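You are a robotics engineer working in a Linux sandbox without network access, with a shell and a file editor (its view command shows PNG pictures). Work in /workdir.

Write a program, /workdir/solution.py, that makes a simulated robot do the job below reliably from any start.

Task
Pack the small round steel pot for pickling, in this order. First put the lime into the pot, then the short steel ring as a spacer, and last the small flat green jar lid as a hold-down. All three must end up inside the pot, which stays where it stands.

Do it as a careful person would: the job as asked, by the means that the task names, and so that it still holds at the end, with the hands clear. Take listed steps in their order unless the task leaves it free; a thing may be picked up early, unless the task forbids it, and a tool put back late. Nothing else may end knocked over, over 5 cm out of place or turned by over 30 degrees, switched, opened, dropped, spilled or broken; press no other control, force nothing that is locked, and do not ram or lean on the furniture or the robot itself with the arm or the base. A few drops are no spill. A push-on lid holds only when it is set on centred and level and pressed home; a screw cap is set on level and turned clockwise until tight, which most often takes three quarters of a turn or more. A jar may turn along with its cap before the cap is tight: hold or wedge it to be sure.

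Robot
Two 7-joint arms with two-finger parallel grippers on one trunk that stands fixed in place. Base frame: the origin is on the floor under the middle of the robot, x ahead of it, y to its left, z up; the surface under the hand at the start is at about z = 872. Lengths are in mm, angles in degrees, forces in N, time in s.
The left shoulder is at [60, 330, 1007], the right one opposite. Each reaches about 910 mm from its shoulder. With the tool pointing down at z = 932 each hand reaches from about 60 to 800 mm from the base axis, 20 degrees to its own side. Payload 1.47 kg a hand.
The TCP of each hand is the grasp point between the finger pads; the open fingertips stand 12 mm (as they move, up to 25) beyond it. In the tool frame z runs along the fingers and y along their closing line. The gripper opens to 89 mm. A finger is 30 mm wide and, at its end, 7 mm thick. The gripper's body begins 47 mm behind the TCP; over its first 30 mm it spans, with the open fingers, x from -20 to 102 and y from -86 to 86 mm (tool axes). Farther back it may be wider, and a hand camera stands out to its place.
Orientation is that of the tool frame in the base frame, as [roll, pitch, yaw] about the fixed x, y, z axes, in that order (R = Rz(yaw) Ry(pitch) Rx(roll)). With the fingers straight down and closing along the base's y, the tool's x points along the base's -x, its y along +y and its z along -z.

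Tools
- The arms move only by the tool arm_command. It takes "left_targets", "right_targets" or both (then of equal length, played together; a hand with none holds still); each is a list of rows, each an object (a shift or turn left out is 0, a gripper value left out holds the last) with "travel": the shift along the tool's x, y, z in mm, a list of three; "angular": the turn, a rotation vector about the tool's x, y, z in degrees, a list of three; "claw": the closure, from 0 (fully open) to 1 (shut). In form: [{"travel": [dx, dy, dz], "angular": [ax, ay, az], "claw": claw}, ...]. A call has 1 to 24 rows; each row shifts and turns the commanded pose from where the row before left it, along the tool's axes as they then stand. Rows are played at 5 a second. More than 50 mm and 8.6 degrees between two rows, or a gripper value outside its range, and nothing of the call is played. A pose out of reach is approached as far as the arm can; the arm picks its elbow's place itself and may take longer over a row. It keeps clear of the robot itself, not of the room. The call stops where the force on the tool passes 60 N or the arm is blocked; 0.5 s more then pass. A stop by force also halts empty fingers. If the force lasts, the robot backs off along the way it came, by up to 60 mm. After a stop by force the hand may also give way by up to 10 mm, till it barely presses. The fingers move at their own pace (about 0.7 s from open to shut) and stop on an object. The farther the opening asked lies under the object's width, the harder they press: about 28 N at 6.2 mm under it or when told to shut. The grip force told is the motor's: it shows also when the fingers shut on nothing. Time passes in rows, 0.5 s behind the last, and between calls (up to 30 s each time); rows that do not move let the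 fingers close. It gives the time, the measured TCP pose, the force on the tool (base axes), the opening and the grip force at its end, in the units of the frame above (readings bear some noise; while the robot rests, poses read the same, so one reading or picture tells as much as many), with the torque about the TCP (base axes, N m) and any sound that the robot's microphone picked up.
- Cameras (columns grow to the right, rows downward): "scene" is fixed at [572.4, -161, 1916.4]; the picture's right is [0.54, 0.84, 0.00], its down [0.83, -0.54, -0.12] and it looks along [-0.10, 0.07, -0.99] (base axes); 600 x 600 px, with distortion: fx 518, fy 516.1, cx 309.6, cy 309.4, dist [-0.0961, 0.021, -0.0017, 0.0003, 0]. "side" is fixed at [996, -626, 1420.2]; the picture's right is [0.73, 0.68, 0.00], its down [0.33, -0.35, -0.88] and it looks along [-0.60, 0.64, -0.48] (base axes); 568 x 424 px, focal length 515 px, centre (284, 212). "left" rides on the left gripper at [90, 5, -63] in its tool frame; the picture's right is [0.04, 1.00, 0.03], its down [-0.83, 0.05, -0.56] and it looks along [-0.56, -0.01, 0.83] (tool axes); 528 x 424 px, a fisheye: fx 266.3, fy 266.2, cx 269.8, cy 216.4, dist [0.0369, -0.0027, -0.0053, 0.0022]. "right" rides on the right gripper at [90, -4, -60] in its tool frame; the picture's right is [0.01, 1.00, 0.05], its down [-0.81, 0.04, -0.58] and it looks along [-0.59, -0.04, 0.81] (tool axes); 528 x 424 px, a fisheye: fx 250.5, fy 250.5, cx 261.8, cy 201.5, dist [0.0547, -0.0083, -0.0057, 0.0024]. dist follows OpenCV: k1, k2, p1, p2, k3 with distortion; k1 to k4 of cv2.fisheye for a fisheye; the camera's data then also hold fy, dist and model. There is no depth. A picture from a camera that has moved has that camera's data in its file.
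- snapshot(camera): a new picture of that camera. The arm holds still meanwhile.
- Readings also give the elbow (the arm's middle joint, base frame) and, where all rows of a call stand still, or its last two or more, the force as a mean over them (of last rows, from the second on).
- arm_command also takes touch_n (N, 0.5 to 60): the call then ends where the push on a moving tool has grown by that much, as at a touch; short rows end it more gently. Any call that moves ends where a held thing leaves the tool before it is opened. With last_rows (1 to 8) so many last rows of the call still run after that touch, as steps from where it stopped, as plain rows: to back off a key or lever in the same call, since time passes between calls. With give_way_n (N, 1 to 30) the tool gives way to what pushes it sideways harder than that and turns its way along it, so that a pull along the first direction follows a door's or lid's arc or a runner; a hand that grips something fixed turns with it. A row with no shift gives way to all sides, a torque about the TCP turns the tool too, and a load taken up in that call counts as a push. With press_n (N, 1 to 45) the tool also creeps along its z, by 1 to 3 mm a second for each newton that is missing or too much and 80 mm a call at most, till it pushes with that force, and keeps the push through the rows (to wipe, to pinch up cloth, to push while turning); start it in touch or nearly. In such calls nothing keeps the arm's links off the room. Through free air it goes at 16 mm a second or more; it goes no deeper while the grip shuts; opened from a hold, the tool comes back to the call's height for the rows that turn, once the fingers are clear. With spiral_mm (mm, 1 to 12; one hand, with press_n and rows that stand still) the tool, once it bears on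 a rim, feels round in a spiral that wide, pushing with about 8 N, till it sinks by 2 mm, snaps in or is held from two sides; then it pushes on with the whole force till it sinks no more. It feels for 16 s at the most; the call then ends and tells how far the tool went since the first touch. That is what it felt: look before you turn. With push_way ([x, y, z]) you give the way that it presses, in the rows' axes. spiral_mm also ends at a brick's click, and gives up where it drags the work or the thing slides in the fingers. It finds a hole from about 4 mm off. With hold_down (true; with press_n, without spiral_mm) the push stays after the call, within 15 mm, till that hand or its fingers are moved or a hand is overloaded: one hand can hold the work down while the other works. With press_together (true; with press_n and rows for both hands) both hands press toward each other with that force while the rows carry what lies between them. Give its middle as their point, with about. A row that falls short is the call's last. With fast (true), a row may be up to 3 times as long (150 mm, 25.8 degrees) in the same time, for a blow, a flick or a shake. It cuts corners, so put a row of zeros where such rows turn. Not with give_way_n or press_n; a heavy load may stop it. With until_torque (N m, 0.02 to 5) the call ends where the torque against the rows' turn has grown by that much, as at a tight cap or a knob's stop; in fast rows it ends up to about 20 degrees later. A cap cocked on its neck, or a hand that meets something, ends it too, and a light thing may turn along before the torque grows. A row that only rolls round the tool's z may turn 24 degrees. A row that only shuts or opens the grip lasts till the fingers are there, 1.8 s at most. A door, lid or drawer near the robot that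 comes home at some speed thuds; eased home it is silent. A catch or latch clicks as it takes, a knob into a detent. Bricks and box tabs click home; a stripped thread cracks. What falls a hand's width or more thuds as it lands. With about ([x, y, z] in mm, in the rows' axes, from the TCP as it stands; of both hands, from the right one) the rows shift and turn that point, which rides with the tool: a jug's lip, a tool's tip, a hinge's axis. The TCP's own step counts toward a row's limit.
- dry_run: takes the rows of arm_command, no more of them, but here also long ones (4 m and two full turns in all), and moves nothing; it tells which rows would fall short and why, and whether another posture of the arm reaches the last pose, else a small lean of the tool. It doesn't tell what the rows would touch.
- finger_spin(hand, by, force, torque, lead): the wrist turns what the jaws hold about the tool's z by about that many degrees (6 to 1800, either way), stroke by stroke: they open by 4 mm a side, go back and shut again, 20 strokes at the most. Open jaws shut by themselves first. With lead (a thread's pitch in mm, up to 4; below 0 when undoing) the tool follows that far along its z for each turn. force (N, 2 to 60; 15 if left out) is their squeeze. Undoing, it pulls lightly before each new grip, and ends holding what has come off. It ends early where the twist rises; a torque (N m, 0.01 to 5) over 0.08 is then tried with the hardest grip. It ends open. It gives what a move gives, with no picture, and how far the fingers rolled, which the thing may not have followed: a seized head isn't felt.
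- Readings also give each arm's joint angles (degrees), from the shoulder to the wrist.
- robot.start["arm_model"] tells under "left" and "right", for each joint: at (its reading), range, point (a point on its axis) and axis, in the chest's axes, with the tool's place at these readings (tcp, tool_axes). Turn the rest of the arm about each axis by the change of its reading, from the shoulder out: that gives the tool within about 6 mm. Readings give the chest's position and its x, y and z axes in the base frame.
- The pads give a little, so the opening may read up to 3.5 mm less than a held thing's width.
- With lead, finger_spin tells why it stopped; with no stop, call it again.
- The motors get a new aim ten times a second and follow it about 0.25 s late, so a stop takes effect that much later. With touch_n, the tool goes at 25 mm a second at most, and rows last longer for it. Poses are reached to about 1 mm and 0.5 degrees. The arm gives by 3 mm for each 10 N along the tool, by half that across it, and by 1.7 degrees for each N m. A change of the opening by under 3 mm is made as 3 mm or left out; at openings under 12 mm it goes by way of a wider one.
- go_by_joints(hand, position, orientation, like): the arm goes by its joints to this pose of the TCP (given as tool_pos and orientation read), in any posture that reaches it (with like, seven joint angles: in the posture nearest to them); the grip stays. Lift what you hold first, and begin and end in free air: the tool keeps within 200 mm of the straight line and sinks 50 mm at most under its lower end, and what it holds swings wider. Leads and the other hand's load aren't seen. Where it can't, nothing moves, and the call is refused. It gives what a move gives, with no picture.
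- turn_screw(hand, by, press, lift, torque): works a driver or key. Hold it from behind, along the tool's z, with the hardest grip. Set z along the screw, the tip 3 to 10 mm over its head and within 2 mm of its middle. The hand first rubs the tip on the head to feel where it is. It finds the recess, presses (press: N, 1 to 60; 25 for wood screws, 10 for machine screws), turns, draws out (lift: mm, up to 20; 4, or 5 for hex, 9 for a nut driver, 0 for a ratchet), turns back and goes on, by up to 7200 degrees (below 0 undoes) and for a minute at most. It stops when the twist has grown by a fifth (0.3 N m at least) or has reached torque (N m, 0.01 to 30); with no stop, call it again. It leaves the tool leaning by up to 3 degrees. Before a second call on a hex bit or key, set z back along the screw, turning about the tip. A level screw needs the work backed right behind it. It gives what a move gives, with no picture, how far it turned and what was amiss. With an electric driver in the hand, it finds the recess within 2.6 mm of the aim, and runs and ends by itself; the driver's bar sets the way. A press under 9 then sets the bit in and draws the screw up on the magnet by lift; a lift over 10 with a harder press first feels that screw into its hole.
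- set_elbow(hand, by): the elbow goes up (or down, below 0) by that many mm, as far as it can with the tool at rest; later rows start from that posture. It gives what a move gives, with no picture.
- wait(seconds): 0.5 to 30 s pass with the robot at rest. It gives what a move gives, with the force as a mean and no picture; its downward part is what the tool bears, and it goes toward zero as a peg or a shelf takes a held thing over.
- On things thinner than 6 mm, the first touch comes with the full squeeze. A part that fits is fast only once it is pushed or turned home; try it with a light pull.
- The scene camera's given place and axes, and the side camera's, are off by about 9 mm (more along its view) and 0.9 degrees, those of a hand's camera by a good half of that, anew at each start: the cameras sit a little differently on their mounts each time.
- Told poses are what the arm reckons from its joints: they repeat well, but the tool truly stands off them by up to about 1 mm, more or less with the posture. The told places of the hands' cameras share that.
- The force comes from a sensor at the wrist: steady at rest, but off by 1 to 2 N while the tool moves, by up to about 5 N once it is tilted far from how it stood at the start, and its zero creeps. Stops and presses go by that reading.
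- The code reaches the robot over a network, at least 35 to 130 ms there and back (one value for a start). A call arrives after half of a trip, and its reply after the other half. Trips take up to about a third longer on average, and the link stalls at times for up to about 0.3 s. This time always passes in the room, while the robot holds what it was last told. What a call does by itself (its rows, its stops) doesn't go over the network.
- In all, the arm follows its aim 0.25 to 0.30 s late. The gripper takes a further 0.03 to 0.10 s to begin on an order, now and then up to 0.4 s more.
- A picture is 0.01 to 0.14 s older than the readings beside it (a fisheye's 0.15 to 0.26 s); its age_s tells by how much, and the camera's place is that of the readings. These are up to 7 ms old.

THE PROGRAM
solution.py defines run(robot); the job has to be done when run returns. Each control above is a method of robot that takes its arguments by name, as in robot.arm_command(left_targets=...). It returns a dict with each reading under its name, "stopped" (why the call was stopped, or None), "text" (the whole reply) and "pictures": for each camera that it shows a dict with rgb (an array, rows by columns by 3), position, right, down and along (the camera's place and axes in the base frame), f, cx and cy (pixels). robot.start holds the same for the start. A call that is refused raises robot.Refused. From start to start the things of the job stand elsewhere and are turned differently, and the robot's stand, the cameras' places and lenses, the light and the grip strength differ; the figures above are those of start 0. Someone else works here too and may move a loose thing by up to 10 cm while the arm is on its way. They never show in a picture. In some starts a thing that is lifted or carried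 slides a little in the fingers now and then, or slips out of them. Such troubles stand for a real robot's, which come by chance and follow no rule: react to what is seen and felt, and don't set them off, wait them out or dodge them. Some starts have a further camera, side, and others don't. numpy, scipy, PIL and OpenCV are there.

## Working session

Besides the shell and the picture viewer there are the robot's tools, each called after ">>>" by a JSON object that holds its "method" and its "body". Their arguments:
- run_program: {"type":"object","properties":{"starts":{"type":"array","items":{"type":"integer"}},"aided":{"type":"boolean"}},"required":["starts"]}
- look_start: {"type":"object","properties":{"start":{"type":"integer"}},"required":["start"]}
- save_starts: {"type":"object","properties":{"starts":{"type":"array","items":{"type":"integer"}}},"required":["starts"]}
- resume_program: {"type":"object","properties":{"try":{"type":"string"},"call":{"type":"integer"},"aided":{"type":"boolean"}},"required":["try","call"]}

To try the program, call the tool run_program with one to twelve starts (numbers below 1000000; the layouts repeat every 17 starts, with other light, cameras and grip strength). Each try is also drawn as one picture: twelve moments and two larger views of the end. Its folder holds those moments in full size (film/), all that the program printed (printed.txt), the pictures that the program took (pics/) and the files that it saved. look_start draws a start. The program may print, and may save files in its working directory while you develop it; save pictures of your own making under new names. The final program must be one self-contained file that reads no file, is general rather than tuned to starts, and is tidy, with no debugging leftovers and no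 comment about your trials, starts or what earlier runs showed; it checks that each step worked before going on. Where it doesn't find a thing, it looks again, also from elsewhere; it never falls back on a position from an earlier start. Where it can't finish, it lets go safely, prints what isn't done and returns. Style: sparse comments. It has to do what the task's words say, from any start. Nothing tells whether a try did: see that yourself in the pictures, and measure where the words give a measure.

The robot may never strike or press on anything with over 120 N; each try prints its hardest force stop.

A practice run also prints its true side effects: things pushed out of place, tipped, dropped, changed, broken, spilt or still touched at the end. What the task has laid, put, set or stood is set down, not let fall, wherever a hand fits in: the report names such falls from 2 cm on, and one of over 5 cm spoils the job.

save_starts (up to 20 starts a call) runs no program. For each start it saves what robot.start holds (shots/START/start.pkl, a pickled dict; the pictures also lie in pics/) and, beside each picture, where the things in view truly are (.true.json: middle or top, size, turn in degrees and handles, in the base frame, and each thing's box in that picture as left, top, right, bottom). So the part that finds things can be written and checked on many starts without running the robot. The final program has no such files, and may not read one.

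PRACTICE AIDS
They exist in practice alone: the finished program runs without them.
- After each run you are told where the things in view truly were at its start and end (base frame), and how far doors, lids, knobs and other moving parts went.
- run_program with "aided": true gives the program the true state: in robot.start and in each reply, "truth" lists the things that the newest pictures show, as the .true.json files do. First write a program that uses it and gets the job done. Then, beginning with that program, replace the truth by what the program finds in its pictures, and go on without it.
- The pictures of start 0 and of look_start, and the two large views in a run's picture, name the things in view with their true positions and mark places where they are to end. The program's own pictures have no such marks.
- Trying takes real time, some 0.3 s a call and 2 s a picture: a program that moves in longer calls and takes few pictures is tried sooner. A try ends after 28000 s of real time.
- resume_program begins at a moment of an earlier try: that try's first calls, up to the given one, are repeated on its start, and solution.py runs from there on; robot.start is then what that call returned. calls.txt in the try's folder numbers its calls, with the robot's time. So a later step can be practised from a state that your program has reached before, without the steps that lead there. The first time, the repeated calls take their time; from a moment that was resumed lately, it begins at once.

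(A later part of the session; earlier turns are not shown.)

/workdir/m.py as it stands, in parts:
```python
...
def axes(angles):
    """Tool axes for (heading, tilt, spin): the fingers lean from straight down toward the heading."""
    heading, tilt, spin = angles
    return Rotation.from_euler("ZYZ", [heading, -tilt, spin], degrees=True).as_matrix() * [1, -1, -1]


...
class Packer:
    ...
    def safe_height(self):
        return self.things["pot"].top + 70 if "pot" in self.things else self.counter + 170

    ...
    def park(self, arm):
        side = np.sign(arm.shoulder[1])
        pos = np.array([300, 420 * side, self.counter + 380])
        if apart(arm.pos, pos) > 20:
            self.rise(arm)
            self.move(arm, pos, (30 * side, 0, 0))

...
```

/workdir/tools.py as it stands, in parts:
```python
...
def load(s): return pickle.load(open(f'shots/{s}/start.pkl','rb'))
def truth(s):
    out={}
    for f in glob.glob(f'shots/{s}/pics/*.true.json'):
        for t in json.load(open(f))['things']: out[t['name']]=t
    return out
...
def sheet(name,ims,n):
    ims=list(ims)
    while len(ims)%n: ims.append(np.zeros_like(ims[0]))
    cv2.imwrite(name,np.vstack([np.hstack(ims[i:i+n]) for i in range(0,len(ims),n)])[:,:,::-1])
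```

```bash
cd /workdir && ls runs | tail -20; ls runs/018_start111; cat runs/018_start111/arm.txt | head -150
```

```text
015_start9
016_start1
016_start11
016_start14
016_start16
016_start2
016_start9
017_start103
017_start104
017_start105
017_start106
017_start107
017_start108
017_start109
017_start110
017_start111
017_start112
017_start114
017_start115
018_start111
arm.txt
calls.txt
film
film.png
log.txt
pics
printed.txt
shots.pkl
solution.py
0 l [ 460   40 1254] e [ 206  230 1246] [  30   26   14   29   -7  124 -141] 88.7 0.0 
0 r [ 320 -225 1254] e [  54 -450 1280] [  75  -32  -27   91  -16  116 -136] 88.7 0.0 
1 l [ 460   39 1254] e [ 217  220 1235] [  31   30   13   23   -7  127 -141] 88.7 0.1 
6 l [ 449  369 1302] e [ 136  334 1295] [  3   4 -11  51   1 124 -18] 88.7 0.0 
8 l [ 448  411 1308] e [ 154  343 1289] [  0   8 -14  45   2 127  -4] 88.7 0.1 
10 l [ 299  419 1313] e [   0  344 1298] [  2 -21 -12  75  -5 125  17] 88.7 0.1 
16 r [ 304 -374 1300] e [ -14 -377 1290] [ 22 -26 -16  81  -9 123 -16] 88.7 0.1 
18 r [ 299 -419 1314] e [   0 -355 1297] [ 10 -22 -16  75  -7 126  20] 88.7 0.0 
22 r [ 460 -392 1236] e [ -42 -392 1278] [ 21 -32 -21 109 -10  73  -3] 88.7 0.0 
25 r [ 447 -210 1236] e [ -31 -369 1288] [ 22 -29   0 110  -8  72  18] 88.7 0.1 
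28 r [ 298 -418 1354] e [  44 -351 1304] [ 10 -13 -19  57  -6 135  17] 88.7 0.1 
34 r [ 788 -114 1141] e [ 263 -271 1217] [16 35  0 54  3 54 -5] 88.7 0.0 
36 r [ 757  -33 1142] e [ 251 -244 1219] [24 34 -2 55 -1 54  4] 88.7 0.1 
43 r [ 299 -420 1352] e [  43 -356 1303] [ 16 -14 -23  57  -7 135  18] 88.7 0.1 
47 r [ 444 -381 1197] e [ -66 -416 1261] [ 26 -40 -22 120 -16  69   4] 88.7 0.0 
49 r [ 437 -237 1197] e [ -51 -400 1274] [ 29 -36  -7 120 -14  68  20] 88.7 0.1 
51 r [ 437 -237 1197] e [ -51 -400 1274] [ 29 -36  -7 120 -14  68  20] 82.8 0.0 
53 r [ 449 -319 1132] e [ -55 -487 1232] [ 44 -48 -37 131 -11  60 -29] 82.8 0.0 
57 r [ 450 -319 1054] e [ -60 -491 1226] [ 43 -49 -43 143 -14  49 -31] 82.8 0.1 
60 r [ 450 -320 1008] e [ -57 -489 1229] [ 42 -48 -46 149 -16  41 -33] 82.8 0.0 
61 r [ 450 -320 1008] e [ -57 -489 1229] [ 42 -48 -46 149 -16  41 -33] 59.9 0.1 
62 r [ 450 -319 1008] e [ -58 -489 1229] [ 42 -48 -46 149 -16  41 -33] 56.9 0.0 
64 r [ 450 -319 1008] e [ -58 -489 1229] [ 42 -48 -46 149 -16  41 -33] 54.0 0.2 
64 r [ 450 -320 1008] e [ -57 -489 1228] [ 42 -48 -46 149 -16  41 -33] 52.0 2.4 
65 r [ 450 -320 1009] e [ -58 -488 1229] [ 42 -48 -46 149 -16  41 -33] 50.4 8.2 
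68 r [ 449 -319 1049] e [ -61 -493 1224] [ 43 -50 -43 144 -15  47 -31] 50.4 7.4 
69 r [ 450 -319 1132] e [ -53 -487 1233] [ 44 -48 -37 131 -11  60 -29] 50.4 8.1 
74 r [ 723  -91 1133] e [ 193 -221 1250] [ 51  27 -44  74  26  52 -13] 50.4 8.3 
76 r [ 789  -70 1133] e [ 286 -223 1167] [ 32  48 -37  36  32  67  -8] 50.4 8.0 
78 r [ 790  -69 1112] e [ 275 -216 1178] [ 35  46 -37  44  32  61 -10] 50.4 8.2 
83 r [ 796  -66 1069] e [ 268 -208 1180] [ 37  46 -36  52  32  54 -12] 50.4 8.3 
85 r [ 796  -66 1059] e [ 267 -206 1181] [ 38  45 -36  55  32  52 -13] 50.4 8.0 
86 r [ 796  -66 1059] e [ 267 -206 1181] [ 38  45 -36  55  32  52 -13] 52.0 0.0 
87 r [ 796  -66 1059] e [ 267 -206 1181] [ 38  45 -36  55  32  52 -13] 50.4 0.0 
88 r [ 796  -66 1059] e [ 267 -206 1181] [ 38  45 -36  55  32  52 -13] 47.5 0.1 
90 r [ 797  -67 1111] e [ 286 -220 1164] [ 32  49 -35  38  31  63  -9] 47.5 0.1 
92 r [ 797  -67 1132] e [ 294 -227 1157] [ 30  51 -34  32  31  66  -7] 47.2 0.0 
93 r [ 797  -66 1133] e [ 294 -227 1157] [ 30  50 -34  32  31  66  -7] 88.7 0.2 
94 r [ 779 -118 1140] e [ 252 -226 1209] [ 37  39 -40  54  33  61 -16] 88.7 0.0 
96 r [ 748  -36 1140] e [ 235 -200 1210] [ 45  38 -41  54  28  60  -7] 88.7 0.1 
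103 r [ 301 -419 1352] e [  55 -413 1292] [ 62 -22 -41  55 -22 139  35] 88.7 0.0 
109 r [ 706  -92 1203] e [ 231 -224 1227] [ 43  35 -49  47  35  79 -18] 88.7 0.1 
111 r [ 639   39 1203] e [ 196 -182 1227] [ 59  35 -52  48  31  77  -5] 88.7 0.0 
113 r [ 639   39 1203] e [ 196 -182 1227] [ 59  35 -52  48  31  78  -5] 25.6 0.1 
114 r [ 666    4 1132] e [ 156 -193 1253] [ 69  27 -54  78  29  52 -13] 25.6 0.0 
118 r [ 666    4 1059] e [ 152 -184 1250] [ 71  28 -53  89  33  41 -16] 25.6 0.0 
121 r [ 667    3 1013] e [ 157 -179 1243] [ 70  29 -50  94  35  35 -19] 25.6 0.1 
122 r [ 667    3 1014] e [ 156 -179 1244] [ 70  29 -50  94  35  35 -19] 8.5 28.0 
124 r [ 667    3 1055] e [ 152 -184 1248] [ 71  28 -53  89  33  41 -17] 8.5 28.5 
126 r [ 666    2 1132] e [ 154 -191 1253] [ 70  27 -56  78  30  52 -13] 8.5 28.2 
129 r [ 724  -91 1132] e [ 190 -204 1242] [ 57  30 -54  73  33  55 -16] 7.9 27.1 
131 r [ 783  -42 1132] e [ 285 -211 1161] [ 36  51 -45  34  39  68  -8] 7.9 27.8 
133 r [ 782  -42 1118] e [ 276 -203 1167] [ 38  50 -45  40  38  65  -9] 7.9 27.7 
138 r [ 785  -50 1075] e [ 259 -188 1176] [ 44  48 -48  53  41  57 -14] 7.9 27.8 
141 r [ 788  -49 1056] e [ 257 -184 1174] [ 45  48 -48  56  42  54 -15] 7.9 28.0 
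142 r [ 788  -50 1057] e [ 257 -184 1174] [ 45  48 -48  56  42  54 -15] 14.4 0.2 
144 r [ 789  -49 1118] e [ 291 -213 1155] [ 35  52 -45  33  40  68  -8] 14.8 0.1 
146 r [ 789  -49 1118] e [ 290 -212 1155] [ 35  52 -45  33  40  68  -8] 0.0 22.6 
147 r [ 789  -49 1132] e [ 292 -216 1155] [ 34  52 -45  31  40  68  -8] 0.0 22.6 
148 r [ 789  -49 1132] e [ 292 -216 1155] [ 34  52 -45  31  40  68  -8] 88.7 0.0 
150 r [ 777 -119 1141] e [ 250 -218 1207] [ 40  40 -47  54  38  62 -18] 88.7 0.1 
152 r [ 749  -37 1141] e [ 235 -191 1202] [ 49  41 -50  53  37  62 -11] 88.7 0.1 
159 r [ 298 -418 1352] e [  62 -427 1288] [ 70 -25 -40  55 -27 141  40] 88.7 0.1 
164 r [ 857 -326 1167] e [ 297 -411 1167] [ 149  -53 -107   50  -62   53   15] 88.7 0.1 
167 r [ 843 -181 1165] e [ 306 -353 1173] [ 163  -51 -112   50  -68   56   29] 88.7 0.0 
169 r [ 843 -181 1165] e [ 306 -353 1173] [ 163  -51 -112   50  -69   56   29] 84.8 0.2 
170 r [ 932 -241 1132] e [ 345 -325 1094] [ 171  -68 -115   28  -75   36   18] 84.8 0.0 
175 r [ 932 -253 1061] e [ 349 -326 1076] [ 171  -71 -115   27  -74   41   17] 84.8 0.1 row 18 (right hand): the arm was blocked (forearm on something outsid
177 r [ 932 -247 1131] e [ 345 -325 1092] [ 171  -69 -113   27  -74   37   17] 84.8 0.1 
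182 r [ 300 -421 1350] e [  62 -430 1287] [ 71 -26 -41  55 -27 141  41] 84.8 0.0 
183 r [ 300 -420 1350] e [  62 -430 1287] [ 71 -26 -41  55 -27 141  41] 88.7 0.2 
188 r [ 780 -118 1141] e [ 302 -321 1179] [ 170  -49 -115   45  -51   71   12] 88.7 0.0 
190 r [ 750  -37 1141] e [ 311 -296 1160] [175 -57 -92  44 -77  81  23] 88.7 0.1 
196 r [ 857 -323 1166] e [ 307 -418 1145] [148 -61 -90  49 -80  61  17] 88.7 0.0 
198 r [ 843 -180 1166] e [ 317 -359 1154] [161 -58 -95  49 -85  63  30] 88.7 0.0 
199 r [ 843 -180 1166] e [ 317 -359 1154] [161 -58 -95  49 -85  63  30] 84.8 0.1 
201 r [ 932 -242 1131] e [ 346 -322 1087] [171 -72 -98  26 -91  40  18] 84.8 0.0 
204 r [ 927 -238 1122] e [ 345 -326 1092] [170 -71 -98  28 -90  44  19] 84.8 0.1 row 10 (right hand): the arm was blocked (forearm on something outsid
205 r [ 926 -238 1131] e [ 344 -334 1094] [168 -70 -99  31 -91  42  21] 84.8 0.1 
210 r [ 300 -420 1350] e [  79 -449 1278] [ 83 -31 -38  54 -34 145  48] 84.8 0.0 
212 r [ 299 -420 1350] e [  78 -450 1279] [ 83 -31 -38  54 -34 145  48] 88.7 0.0 
216 r [ 781 -119 1141] e [ 311 -325 1167] [ 169  -54 -102   43  -64   76   14] 88.7 0.0 
218 r [ 750  -39 1140] e [ 313 -296 1160] [175 -58 -92  44 -78  81  23] 88.7 0.1 
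224 r [ 856 -324 1165] e [ 307 -422 1145] [148 -61 -90  50 -81  61  17] 88.7 0.1 
226 r [ 842 -179 1166] e [ 316 -363 1155] [161 -58 -95  50 -85  63  30] 88.7 0.0 
228 r [ 842 -179 1166] e [ 316 -363 1155] [161 -58 -95  50 -85  63  30] 84.8 0.1 
229 r [ 932 -243 1131] e [ 346 -317 1088] [172 -72 -98  24 -90  41  16] 84.8 0.1 
232 r [ 926 -241 1122] e [ 345 -328 1093] [170 -71 -98  28 -90  44  18] 84.8 0.0 row 9 (right hand): the arm was blocked (forearm on something outside
233 r [ 925 -241 1132] e [ 344 -339 1095] [167 -70 -98  32 -91  42  21] 84.8 0.1 
238 r [ 299 -418 1350] e [  79 -450 1279] [ 83 -31 -38  54 -34 145  50] 84.8 0.0 
239 r [ 299 -418 1351] e [  79 -449 1279] [ 83 -31 -38  54 -34 145  50] 88.7 0.2 
244 r [ 778 -116 1139] e [ 310 -329 1168] [ 168  -54 -101   45  -64   76   14] 88.7 0.1 
246 r [ 751  -38 1140] e [ 311 -300 1163] [175 -57 -94  45 -76  80  24] 88.7 0.1 
252 r [ 859 -320 1167] e [ 310 -411 1147] [150 -60 -92  47 -78  61  15] 88.7 0.0 
254 r [ 842 -180 1166] e [ 315 -362 1157] [161 -57 -97  50 -83  62  30] 88.7 0.0 
255 r [ 842 -180 1166] e [ 315 -362 1157] [161 -57 -97  50 -83  62  30] 84.8 0.0 
257 r [ 933 -242 1132] e [ 346 -315 1086] [ 172  -72 -100   24  -88   40   16] 84.8 0.0 
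261 r [ 927 -241 1113] e [ 345 -335 1092] [ 168  -71 -101   31  -88   43   20] 84.8 0.1 row 12 (right hand): the arm was blocked (forearm on something outsid
262 r [ 927 -242 1132] e [ 344 -320 1092] [ 171  -71 -100   26  -87   43   17] 84.8 0.0 
267 r [ 298 -417 1349] e [  74 -449 1279] [ 81 -31 -38  55 -33 144  49] 84.8 0.2 
268 r [ 298 -417 1349] e [  74 -449 1279] [ 81 -31 -38  55 -33 144  49] 88.7 0.0 
273 r [ 781 -119 1142] e [ 309 -323 1169] [ 169  -54 -103   43  -63   76   13] 88.7 0.1 
275 r [ 751  -40 1141] e [ 312 -297 1161] [175 -57 -92  44 -77  81  23] 88.7 0.1 
280 r [ 857 -324 1167] e [ 307 -419 1146] [148 -61 -90  49 -80  61  17] 88.7 0.1 
283 r [ 842 -179 1166] e [ 318 -362 1152] [161 -59 -92  50 -87  64  30] 88.7 0.0 
284 r [ 842 -179 1165] e [ 318 -362 1152] [161 -59 -92  50 -87  64  30] 84.8 0.0 
286 r [ 931 -243 1132] e [ 346 -323 1089] [170 -72 -96  26 -93  42  18] 84.8 0.1 
289 r [ 926 -240 1132] e [ 344 -332 1093] [168 -71 -95  30 -92  43  19] 84.8 0.1 row 8 (right hand): the arm was blocked (forearm on something outside
294 r [ 298 -418 1350] e [  81 -450 1278] [ 84 -31 -37  54 -35 145  50] 84.8 0.0 
295 r [ 299 -418 1352] e [  81 -449 1278] [ 84 -31 -38  54 -35 146  49] 88.7 0.1 
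300 r [ 780 -118 1139] e [ 311 -327 1165] [168 -55 -99  44 -67  77  15] 88.7 0.0 
302 r [ 751  -40 1142] e [ 313 -295 1160] [175 -57 -92  44 -77  81  22] 88.7 0.1 
307 r [ 856 -324 1166] e [ 307 -420 1146] [148 -61 -90  49 -80  61  17] 88.7 0.0 
309 r [ 842 -180 1166] e [ 315 -363 1156] [160 -58 -95  50 -85  62  30] 88.7 0.1 
311 r [ 842 -180 1166] e [ 315 -363 1156] [160 -58 -95  50 -85  62  31] 84.8 0.0 
313 r [ 932 -241 1133] e [ 346 -321 1089] [171 -72 -98  26 -90  40  17] 84.8 0.1 
314 r [ 933 -246 1128] e [ 345 -318 1087] [172 -72 -99  24 -90  41  18] 84.8 0.1 row 4 (right hand): the arm was blocked; the commanded pose is now th
319 r [ 301 -421 1351] e [  80 -444 1281] [ 83 -30 -40  53 -34 145  47] 84.8 0.0 
```

```bash
cd /workdir && cat dev.py; python3 -c "
import pickle,numpy as np
np.set_printoptions(precision=2,suppress=True)
s=pickle.load(open('shots/9/start.pkl','rb'))
for k,v in s['arm_model'].items():
    print(k)
    for a,b in v.items(): print(a,np.array(b))
for i in range(17):
    s=pickle.load(open(f'shots/{i}/start.pkl','rb'))
    print(i,s['left_tool_pos'],s['left_orientation'],s['left_joint angles'],'|',s['right_tool_pos'],s['right_joint angles'])
"
```

```text
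from tools import *
from m import *
np.set_printoptions(precision=1,suppress=True,linewidth=200)
def shots(r): return pickle.load(open(f'runs/{r}/shots.pkl','rb'))
def V(s):
    v=View(s['pic'])
    if s['arm'] and s['shift'] is not None: v.position+=s['arm'][1]@s['shift']
    return v
def TH(s,n): return Thing(n,*s['things'][n])
def rel(s):
    T=s['truth'];p=T['pot'];o=np.array([*p['centre'][:2],p['foot_top_z'][0]])
    return ' '.join(f"{n} {(np.array(T[n]['centre'])-o).astype(int)} t{T[n]['tilt']:.0f}" for n in ORDER if T[n])
def tile(s,label,size=266,box=(60,380,104,424)):
    im=s['pic']['rgb']
    if s['arm']: im=im[box[0]:box[1],box[2]:box[3]]
    im=cv2.resize(im,(size,size),interpolation=cv2.INTER_AREA);cv2.putText(im,label,(5,15),0,.5,(255,255,0),1);return im
left
at [  38.27  -13.37    4.86   82.02    1.14  111.32 -136.56]
range [[-175.  175.]
 [-116.  118.]
 [-175.  175.]
 [  -3.  181.]
 [-175.  175.]
 [ -95.  178.]
 [-175.  175.]]
point [[ 60.  330.    0. ]
 [ 60.  330.    0. ]
 [  6.8 372.  285.1]
 [ 44.  337.  297.2]
 [254.1 135.7 493.8]
 [254.1 135.7 493.8]
 [309.4  83.6 396.8]]
axis [[ 0.    0.   -1.  ]
 [ 0.62  0.79  0.  ]
 [ 0.18 -0.14 -0.97]
 [ 0.68  0.73  0.02]
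 [-0.68  0.64 -0.36]
 [ 0.69  0.73  0.  ]
 [-0.   -0.    1.  ]]
slides [False False False False False False False]
tcp [309.5  83.7 247. ]
tool_axes [[-1. -0. -0.]
 [-0.  1.  0.]
 [ 0.  0. -1.]]
right
at [  52.45  -21.08   -8.77   77.8    -3.77  122.97 -137.71]
range [[-175.  175.]
 [-116.  118.]
 [-175.  175.]
 [  -3.  181.]
 [-175.  175.]
 [ -95.  178.]
 [-175.  175.]]
point [[  60.  -330.     0. ]
 [  60.  -330.     0. ]
 [  -4.2 -413.5  273.4]
 [  31.6 -380.   292.1]
 [ 216.6 -219.1  543.5]
 [ 216.6 -219.1  543.5]
 [ 272.9 -168.   446.5]]
axis [[ 0.    0.    1.  ]
 [-0.79  0.61  0.  ]
 [-0.22 -0.29  0.93]
 [-0.7   0.72  0.05]
 [ 0.62  0.56  0.54]
 [-0.67  0.74 -0.  ]
 [ 0.    0.   -1.  ]]
slides [False False False False False False False]
tcp [ 273.1 -168.   296.7]
tool_axes [[-1.  0. -0.]
 [ 0.  1.  0.]
 [ 0.  0. -1.]]
0 [313.3, 65.8, 1244.1] [180.0, 0.0, 179.9] [39.9, -11.7, 5.0, 82.3, 1.1, 109.3, -134.9] | [331.6, -208.2, 1167.3] [63.8, -35.4, -23.8, 111.5, -13.8, 101.3, -138.7]
1 [353.2, 168.2, 1215.0] [179.8, 0.0, -179.9] [37.2, -20.4, -5.8, 95.6, -2.2, 104.9, -148.6] | [345.7, -184.2, 1231.9] [69.6, -25.3, -26.9, 92.8, -11.9, 109.7, -139.1]
2 [256.4, 191.3, 1321.9] [180.0, 0.0, 179.9] [44.1, -21.9, -4.7, 74.2, -2.2, 127.6, -141.7] | [401.1, -539.6, 1268.0] [-48.4, -1.3, 16.3, 66.5, 0.4, 114.8, 148.2]
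3 [346.0, 182.8, 1210.0] [-179.9, 0.1, 179.9] [45.5, -24.0, -12.1, 98.9, -5.0, 104.5, -146.9] | [360.1, -153.7, 1219.4] [64.6, -19.9, -24.2, 92.3, -8.4, 105.9, -140.6]
4 [381.5, 90.2, 1167.0] [-180.0, 0.1, -180.0] [40.9, -12.0, -3.5, 96.6, -0.8, 95.2, -142.5] | [301.2, -249.7, 1244.7] [67.7, -37.0, -23.3, 96.9, -15.5, 116.8, -138.4]
5 [377.6, 105.6, 1227.7] [-180.0, 0.0, 180.0] [39.7, -9.1, -3.7, 82.9, -0.6, 106.2, -144.1] | [344.6, -187.0, 1251.6] [78.4, -25.5, -31.7, 87.5, -14.3, 113.7, -136.8]
6 [363.3, 145.9, 1214.8] [-180.0, 0.0, 180.0] [51.7, -17.5, -15.1, 92.5, -4.6, 104.5, -143.9] | [331.3, -207.8, 1238.2] [67.8, -29.1, -25.1, 94.1, -13.0, 112.0, -139.4]
7 [308.8, 83.2, 1283.6] [180.0, 0.0, 179.9] [38.7, -9.2, 4.9, 71.9, 0.9, 117.2, -136.2] | [327.6, -214.6, 1262.2] [74.0, -28.4, -28.2, 87.7, -14.7, 117.1, -138.0]
8 [354.0, 166.6, 1232.8] [-180.0, 0.0, 179.9] [49.0, -19.1, -14.0, 90.6, -4.7, 108.0, -145.8] | [375.4, -111.7, 1236.7] [42.1, -9.1, -6.2, 81.2, -1.0, 107.9, -144.3]
9 [309.2, 83.8, 1254.0] [179.9, 0.0, -180.0] [38.3, -13.4, 4.9, 82.0, 1.1, 111.3, -136.6] | [273.2, -168.0, 1303.7] [52.4, -21.1, -8.8, 77.8, -3.8, 123.0, -137.7]
10 [416.5, 202.6, 1155.0] [179.9, 0.0, 179.9] [70.5, -23.0, -37.9, 102.6, -14.0, 95.8, -146.6] | [360.4, -153.5, 1239.9] [70.4, -18.4, -28.4, 86.5, -9.2, 109.6, -139.8]
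11 [340.3, 193.3, 1192.1] [-179.9, 0.2, 179.9] [49.1, -27.9, -14.7, 104.6, -7.1, 102.3, -145.7] | [360.1, -153.5, 1230.1] [69.5, -19.6, -27.5, 89.4, -9.4, 107.9, -139.6]
12 [379.2, 100.3, 1157.8] [180.0, 0.0, 180.0] [44.0, -14.0, -6.7, 100.0, -1.7, 93.9, -142.7] | [361.1, -152.0, 1224.0] [64.2, -19.1, -24.0, 90.8, -8.0, 106.6, -140.9]
13 [348.2, 179.1, 1255.9] [180.0, 0.0, -180.0] [37.2, -17.8, -6.6, 85.5, -2.2, 112.2, -149.9] | [301.0, -108.3, 1282.6] [36.9, -13.5, 4.2, 76.2, 1.1, 117.4, -138.7]
14 [390.4, 29.5, 1290.0] [180.0, 0.0, 180.0] [35.5, 20.1, 13.9, 32.2, -6.0, 128.1, -135.1] | [182.7, -597.4, 1268.5] [-39.6, -22.9, -15.6, 86.1, -6.6, 115.8, 123.0]
15 [372.8, 119.9, 1247.3] [180.0, 0.0, -179.9] [44.7, -9.3, -8.9, 79.3, -1.5, 109.9, -144.6] | [372.2, -120.5, 1236.6] [49.3, -10.9, -12.6, 82.7, -2.5, 108.0, -143.8]
16 [359.1, 156.0, 1239.5] [180.0, 0.0, 180.0] [60.8, -17.6, -22.0, 87.1, -6.9, 109.2, -142.5] | [335.4, -202.5, 1239.3] [72.2, -28.7, -27.7, 92.9, -13.9, 112.3, -137.8]
```

```bash
cd /workdir && head -c 2500 runs/018_start111/calls.txt; echo; head -5 runs/018_start111/printed.txt; for r in runs/017_start1*; do echo $r; grep -E '\[ ?(29|30)[0-9] +-?4[12][0-9] 1' $r/arm.txt | cut -d']' -f1,3 | tr '\n' ';' | cut -c1-600; echo; done
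```

```text
1 0.8 s arm_command
2 6.2 s arm_command
3 7.7 s arm_command
4 10.1 s arm_command
5 15.5 s arm_command
6 17.7 s arm_command
7 17.7 s snapshot
8 21.9 s arm_command
9 22.0 s snapshot
10 24.6 s arm_command
11 24.6 s snapshot
12 27.5 s arm_command
13 27.6 s snapshot
14 33.5 s arm_command
15 33.5 s snapshot
16 35.6 s arm_command
17 35.6 s snapshot
18 43.0 s arm_command
19 43.0 s snapshot
20 46.9 s arm_command
21 47.0 s snapshot
22 49.4 s arm_command
23 49.5 s snapshot
24 50.6 s arm_command
25 53.0 s arm_command
26 57.2 s arm_command
27 57.2 s snapshot
28 59.9 s arm_command
29 60.9 s arm_command
30 62.2 s arm_command
31 63.6 s arm_command
32 64.4 s arm_command
33 65.4 s arm_command
34 65.5 s snapshot
35 67.5 s arm_command
36 69.4 s arm_command
37 73.8 s arm_command
38 73.8 s snapshot
39 75.7 s arm_command
40 77.7 s arm_command
41 83.1 s arm_command
42 84.9 s arm_command
43 85.0 s snapshot
44 85.8 s arm_command
45 87.0 s arm_command
46 87.8 s arm_command
47 90.0 s arm_command
48 91.5 s arm_command
49 92.7 s arm_command
50 94.5 s arm_command
51 94.5 s snapshot
52 96.5 s arm_command
53 96.6 s snapshot
54 103.4 s arm_command
55 103.5 s snapshot
56 108.7 s arm_command
57 108.8 s snapshot
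58 111.2 s arm_command
59 111.2 s snapshot
60 112.9 s arm_command
61 114.5 s arm_command
62 118.5 s arm_command
63 118.6 s snapshot
64 121.2 s arm_command
65 122.2 s arm_command
66 122.4 s snapshot
67 124.4 s arm_command
68 126.5 s arm_command
69 128.9 s arm_command
70 129.0 s snapshot
71 131.2 s arm_command
72 132.8 s arm_command
73 138.2 s arm_command
74 141.0 s arm_command
75 141.1 s snapshot
76 142.1 s arm_command
77 144.5 s arm_command
78 145.5 s arm_command
79 146.9 s arm_command
80 148.3 s arm_command
81 150.1 s arm_command
82 150.2 s snapshot
83 152.2 s arm_command
84 152.2 s snapshot
85 159.1 s arm_command
86 159.2 s snapshot
87 164.4 s arm_command
88 164.4 s snapshot
89 166.9 s arm_command
90 166.9 s snapshot
91 168.7 s arm_command
92 170.5 s arm_command
93 174.6 s arm_command
94 177.0 s arm_command
95 182.0 s arm_command
96 182.0 s snapshot
97 183.4 s arm_command
98 188.2 s arm_command
99 188.3 s snapshot
100 190.4 s arm_command
101 190.5 s snapshot
102 195.8 s arm_command
103 195.8 s snapshot
104 198.1 s arm_command
105 198.1 s snapshot
106 199.3 s arm_command
107 201.1 s arm_command
108 204.3 s arm_command
109 205.1 s arm_command
110 210.1 s arm_command
111 210.2 s snapshot
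112 211.5 s arm_command
113 216.3 s arm_command
114 216.4 s snapshot
115 218.4 s arm_command
116 21
Setback: the left arm fell short
Setback: stopped in row 18 (right hand): the arm was blocked (forearm on something outside); the commanded pose is now the measured one
Setback: stopped in row 10 (right hand): the arm was blocked (forearm on something outside); the commanded pose is now the measured one
Setback: stopped in row 9 (right hand): the arm was blocked (forearm on something outside); the commanded pose is now the measured one
Setback: stopped in row 12 (right hand): the arm was blocked (forearm on something outside); the commanded pose is now the measured one
runs/017_start103

runs/017_start104

runs/017_start105

runs/017_start106

runs/017_start107

runs/017_start108

runs/017_start109

runs/017_start110

runs/017_start111

runs/017_start112

runs/017_start114

runs/017_start115
grep: runs/017_start103/arm.txt: No such file or directory
grep: runs/017_start104/arm.txt: No such file or directory
grep: runs/017_start105/arm.txt: No such file or directory
grep: runs/017_start106/arm.txt: No such file or directory
grep: runs/017_start107/arm.txt: No such file or directory
grep: runs/017_start108/arm.txt: No such file or directory
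grep: runs/017_start109/arm.txt: No such file or directory
grep: runs/017_start110/arm.txt: No such file or directory
grep: runs/017_start111/arm.txt: No such file or directory
grep: runs/017_start112/arm.txt: No such file or directory
grep: runs/017_start114/arm.txt: No such file or directory
grep: runs/017_start115/arm.txt: No such file or directory
```

>>> {"method": "save_starts", "body": {"starts": [111]}}

```text
shots/111: start.pkl, pics/000_scene.true.json, pics/000_right.true.json, pics/000_left.true.json, pics/000_side.true.json
```

```bash
cd /workdir && cat > t7.py <<'E'
from dev import *
s=pickle.load(open('shots/111/start.pkl','rb'))
class R:
    start=s
    class Refused(Exception): pass
    def arm_command(self,**k):
        for r in k['left_targets']: print(np.array(r['travel']),np.array(r.get('angular',0)))
        print('--')
        return {**s,'stopped':None}
p=Packer(R());a=p.arms[0];print(a.angles,p.counter,p.safe_height(),a.upper,a.fore,a.hand_along,a.hand_across)
try: p.park(a)
except Setback as e: print(e)
print(s['left_orientation'], s.keys())
E
python3 t7.py
```

```text
[-180.    0.    0.] 934.3 1104.3 297.65004619519215 351.15935129225875 246.73096 75.9719249294001
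[ 0.1  0.3 -0.1] [ 0.1  7.7 -0.2]
[ 0.2  0.3 -0. ] [ 0.1  7.7 -0.2]
[ 0.2  0.3 -0. ] [ 0.1  7.7 -0.2]
[0.2 0.3 0. ] [ 0.1  7.7 -0.2]
[0.2 0.3 0. ] [ 0.1  7.7 -0.2]
[0.1 0.3 0. ] [ 0.1  7.7 -0.2]
[0.1 0.3 0.1] [ 0.1  7.7 -0.2]
[0.1 0.3 0.1] [ 0.1  7.7 -0.2]
[0.1 0.3 0.1] [ 0.1  7.7 -0.2]
[0.1 0.3 0.1] [ 0.1  7.7 -0.2]
[0.1 0.4 0.1] [ 0.1  7.7 -0.2]
[0.2 0.8 0.3] [ 0.3 -7.7 -0.4]
[0.2 0.8 0.3] [ 0.3 -7.7 -0.4]
[0.2 0.8 0.2] [ 0.3 -7.7 -0.4]
[0.2 0.8 0.2] [ 0.3 -7.7 -0.4]
[0.3 0.8 0.2] [ 0.3 -7.7 -0.4]
[0.3 0.8 0.1] [ 0.3 -7.7 -0.4]
[0.3 0.8 0.1] [ 0.3 -7.7 -0.4]
[0.3 0.8 0. ] [ 0.3 -7.7 -0.4]
[ 0.3  0.8 -0. ] [ 0.3 -7.7 -0.4]
[ 0.3  0.8 -0. ] [ 0.3 -7.7 -0.4]
[ 0.3  0.8 -0.1] [ 0.3 -7.7 -0.4]
[ 3.8 13.2 -2. ] [ 0. -0. -7.]
[ 2.1 13.6 -2. ] [-0.  0. -7.]
--
[ 0.5 13.7 -2. ] [ 0.  0. -7.]
[-1.2 13.7 -2. ] [-0. -0. -7.]
[-2.9 13.4 -2. ] [ 0.  0. -7.]
[-4.5 13.  -2. ] [-0. -0. -7.]
[-6.  12.4 -2. ] [ 0.  0. -7.]
[-7.5 11.5 -2. ] [ 0. -0. -7.]
[-8.9 10.5 -2. ] [ 0.  0. -7.]
[-10.1   9.4  -2. ] [-0. -0. -7.]
[-11.1   8.1  -2. ] [ 0.  0. -7.]
[-12.    6.7  -2. ] [-0. -0. -7.]
[-12.8   5.1  -2. ] [ 0.  0. -7.]
[-13.3   3.5  -2. ] [ 0. -0. -7.]
[-13.6   1.9  -2. ] [-0. -0. -7.]
[-13.8   0.2  -2. ] [ 0.  0. -7.]
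[-13.7  -1.5  -2. ] [ 0. -0. -7.]
[-13.4  -3.1  -2. ] [ 0.  0. -7.]
[-12.9  -4.7  -2. ] [ 0. -0. -7.]
[-12.2  -6.3  -2. ] [ 0. -0. -7.]
[-11.4  -7.7  -2. ] [ 0.  0. -7.]
[-10.4  -9.   -2. ] [ 0. -0. -7.]
[ -9.2 -10.2  -2. ] [ 0.  0. -7.]
[ -7.9 -11.3  -2. ] [-0. -0. -7.]
[ -6.4 -12.2  -2. ] [ 0.  0. -7.]
[ -4.9 -12.8  -2. ] [ 0. -0. -7.]
--
[ -3.3 -13.3  -2. ] [ 0.  0. -7.]
[ -1.7 -13.7  -2. ] [-0. -0. -7.]
[ 0.  -9.6 -1.4] [ 0.   0.  -4.9]
[ 0.4 -4.1 -0.6] [ 0.   0.  -2.1]
--
the left arm fell short
[-180.0, 0.0, -180.0] dict_keys(['stopped', 'text', 't', 'left_tool_pos', 'left_orientation', 'left_wrist_force', 'left_torque', 'left_opening', 'left_grasp_force', 'left_joint angles', 'left_elbow', 'right_tool_pos', 'right_orientation', 'right_wrist_force', 'right_torque', 'right_opening', 'right_grasp_force', 'right_joint angles', 'right_elbow', 'chest position', 'chest axes', 'pictures', 'arm_model'])
```

```bash
cd /workdir && cat tools.py | head -40; python3 -c "
from dev import *
ims=[]
for i in range(17):
    for j in range(i,60,17):
        s=pickle.load(open(f'shots/{j}/start.pkl','rb'))
        if 'side' in s['pictures']:
            im=cv2.resize(s['pictures']['side']['rgb'],(340,254),interpolation=cv2.INTER_AREA);cv2.putText(im,str(j),(5,20),0,.7,(255,255,0),2);ims.append(im);break
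sheet('v/a.png',ims,4)
"
```

```text
import pickle,json,glob,numpy as np,cv2
def load(s): return pickle.load(open(f'shots/{s}/start.pkl','rb'))
def truth(s):
    out={}
    for f in glob.glob(f'shots/{s}/pics/*.true.json'):
        for t in json.load(open(f))['things']: out[t['name']]=t
    return out
def project(c,P):
    P=np.asarray(P,float);d=P-np.asarray(c['position'])
    x,y,z=d@np.asarray(c['right']),d@np.asarray(c['down']),d@np.asarray(c['along'])
    m=c.get('model');k=c.get('dist')
    if m=='fisheye':
        r=np.hypot(x,y)+1e-9;t=np.arctan2(r,z);s=t*(1+k[0]*t**2+k[1]*t**4+k[2]*t**6+k[3]*t**8)/r;x,y=x*s,y*s
    else:
        x,y=x/z,y/z
        if k is not None:
            r=x*x+y*y;g=1+k[0]*r+k[1]*r*r+k[4]*r**3
            x,y=x*g+2*k[2]*x*y+k[3]*(r+2*x*x),y*g+k[2]*(r+2*y*y)+2*k[3]*x*y
    return np.stack([c['cx']+c['f']*x,c['cy']+c.get('fy',c['f'])*y],-1)
def crop(c,P,half,size=300):
    u=project(c,P);d=np.linalg.norm(np.asarray(P)-c['position']);h=half*c['f']/d
    s=size/(2*h);M=np.array([[s,0,size/2-s*u[0]],[0,s,size/2-s*u[1]]])
    return cv2.warpAffine(c['rgb'],M,(size,size),flags=cv2.INTER_CUBIC)
def sheet(name,ims,n):
    ims=list(ims)
    while len(ims)%n: ims.append(np.zeros_like(ims[0]))
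    cv2.imwrite(name,np.vstack([np.hstack(ims[i:i+n]) for i in range(0,len(ims),n)])[:,:,::-1])
```

View /workdir/v/a.png

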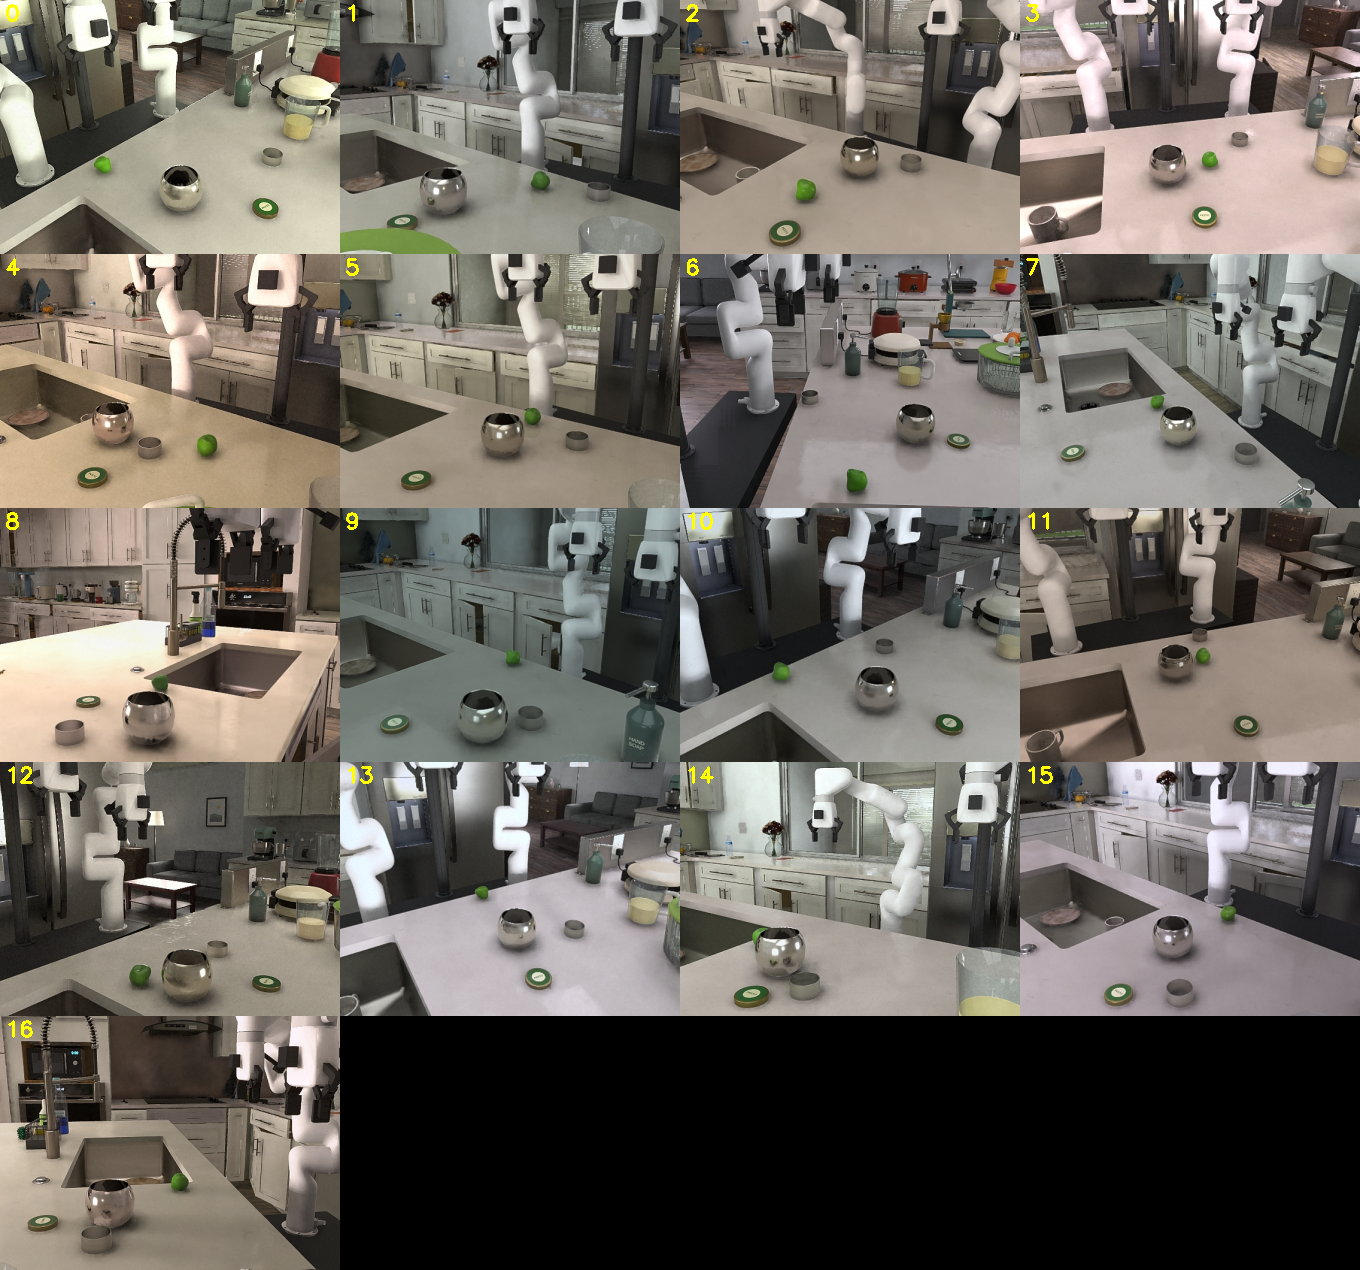

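View /workdir/runs/018_start111/film.png

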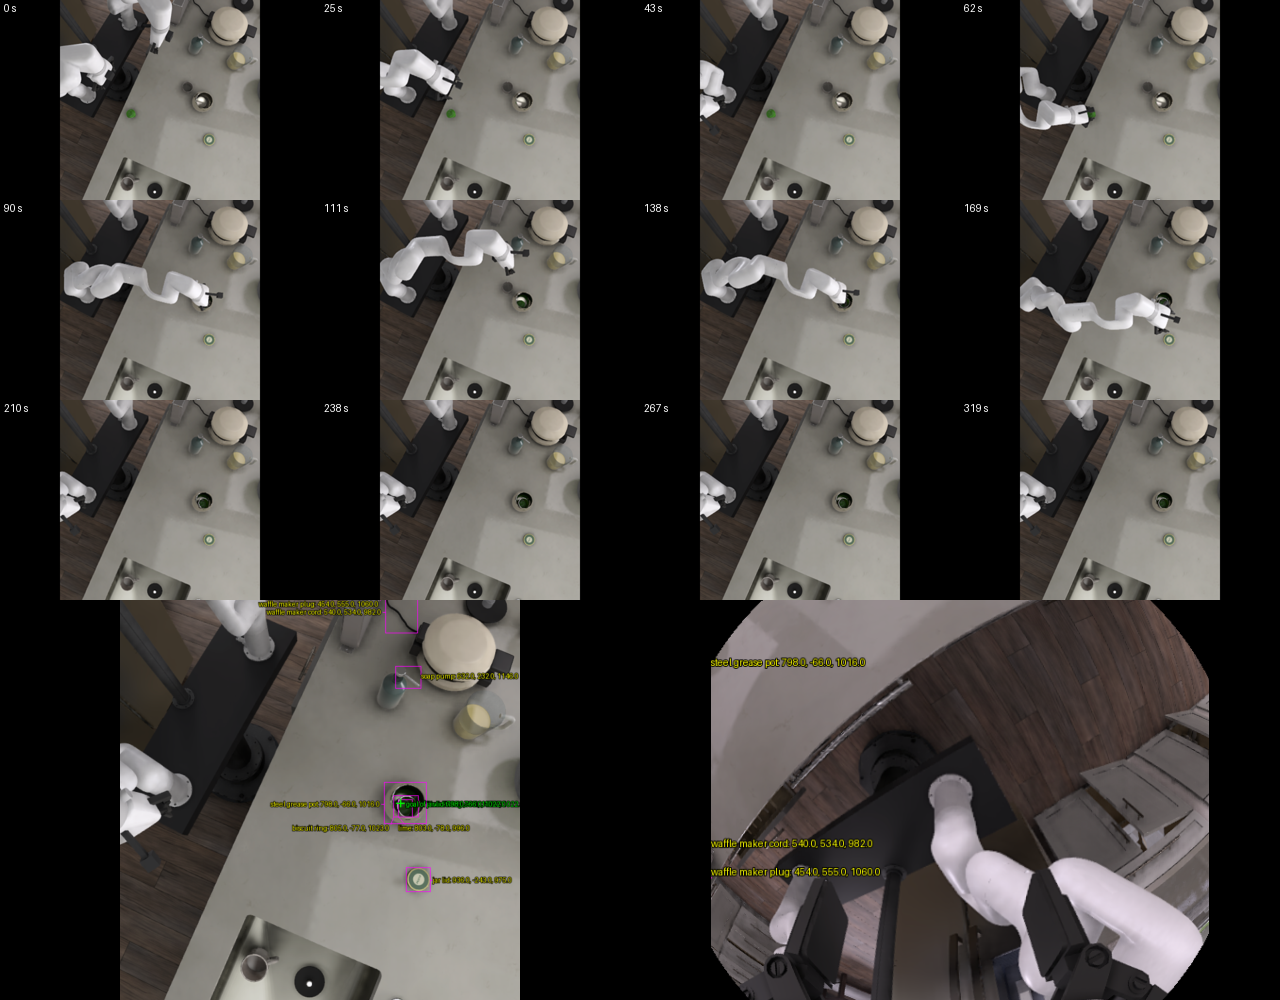

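```bash
cd /workdir && cat > fk.py <<'E'
from dev import *
def mkfk(s,side):
    m=s['arm_model'][side];at=np.array(m['at']);P=np.array(m['point']);A=np.array(m['axis']);A/=np.linalg.norm(A,axis=1,keepdims=True)
    def fk(q):
        R=np.eye(3);t=np.zeros(3);pts=[];ax=[]
        for p,a,d in zip(P,A,np.array(q)-at):
            pts.append(R@p+t);ax.append(R@a)
            r=Rotation.from_rotvec(a*d,degrees=True).as_matrix()
            t=t+R@(p-r@p);R=R@r
        c=np.array(s['chest position'])
        return R@np.array(m['tcp'])+t+c,R@np.array(m['tool_axes']).T,np.array(pts)+c,np.array(ax)
    return fk
def ik(fk,pos,R,q0):
    def f(q):
        p,r,_,_=fk(q);return np.r_[p-pos,Rotation.from_matrix(r.T@R).as_rotvec(degrees=True)*3,0.01*(q-q0)]
    return least_squares(f,np.array(q0,float)).x
if __name__=='__main__':
    s=load(111)
    for side,sg,froms in (('right',-1,[[49,41,-50,53,37,62,-11],[24,34,-2,55,-1,54,4],[75,-32,-27,91,-16,116,-136],[-48,-1,16,66,0,114,148]]),('left',1,[[30,26,14,29,-7,124,-141],[30,34,0,55,0,54,4]])):
        fk=mkfk(s,side)
        for h in (1230,1350):
            q=ik(fk,np.array([300,420*sg,h]),axes((30*sg,0,0)),[-20,-20,0,70,0,125,10]);print(side,q)
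        for q0 in froms:
            print('  ',*[fk(np.array(q0)+(q-q0)*t)[0].astype(int) for t in np.linspace(0,1,6)])
    for i in range(0,17):
        T=truth(i);print(i,{k:(np.array(v['centre']).astype(int).tolist()) for k,v in T.items() if 'tap' in k or 'fauc' in k or 'soap' in k}, T['lime']['foot_top_z'])
E
python3 fk.py
```

```text
right [-20.  -32.3  -0.3 101.5  -0.2 110.8   9.7]
right [-20.1 -12.8  -0.3  59.2  -0.1 133.6   9.5]
   [ 747  -31 1154] [ 717 -161 1188] [ 650 -271 1233] [ 551 -356 1279] [ 430 -408 1320] [ 299 -419 1349]
   [ 760  -41 1152] [ 723 -169 1207] [ 650 -278 1255] [ 549 -360 1296] [ 428 -409 1328] [ 299 -419 1349]
   [ 320 -218 1258] [ 323 -266 1286] [ 320 -307 1309] [ 315 -344 1327] [ 309 -381 1340] [ 299 -419 1349]
   [ 404 -543 1270] [ 390 -514 1288] [ 372 -486 1306] [ 351 -461 1322] [ 326 -438 1337] [ 299 -419 1349]
left [-20.  -32.3  -0.3 101.5  -0.1 110.8   9.7]
left [-20.1 -12.9  -0.3  59.2  -0.1 133.6   9.6]
   [ 458   42 1264] [ 465  138 1291] [ 450  229 1314] [ 414  310 1331] [ 362  374 1343] [ 299  419 1349]
   [ 716  -48 1152] [ 701   97 1207] [ 644  228 1255] [ 550  332 1296] [ 431  397 1328] [ 299  419 1349]
0 {'soap pump': [431, 401, 1029]} [860.0, 925.0]
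1 {'soap pump': [551, 383, 1030], 'hand soap dispenser': [547, 393, 937]} [860.0, 925.0]
2 {} [969.0, 1042.0]
3 {'soap pump': [427, 481, 1016], 'hand soap dispenser': [419, 487, 925]} [850.0, 913.0]
4 {'soap pump': [498, 324, 1027], 'hand soap dispenser': [496, 334, 935]} [858.0, 923.0]
5 {'soap pump': [415, 364, 1046], 'hand soap dispenser': [406, 358, 951]} [876.0, 936.0]
6 {'soap pump': [419, 405, 1020], 'hand soap dispenser': [409, 409, 929]} [853.0, 917.0]
7 {} [966.0, 1032.0]
8 {'soap pump': [481, 501, 1050]} [878.0, 943.0]
9 {'soap pump': [632, 232, 1146], 'hand soap dispenser': [620, 235, 1041]} [955.0, 1028.0]
10 {'soap pump': [445, 514, 1016], 'hand soap dispenser': [435, 510, 924]} [848.0, 912.0]
11 {} [844.0, 907.0]
12 {} [836.0, 898.0]
13 {'soap pump': [408, 491, 1045], 'hand soap dispenser': [400, 484, 951]} [873.0, 939.0]
14 {'soap pump': [644, 324, 1159]} [973.0, 1039.0]
15 {'soap pump': [475, 421, 1015]} [850.0, 908.0]
16 {'soap pump': [547, 491, 1129], 'hand soap dispenser': [536, 496, 1027]} [946.0, 1010.0]
```

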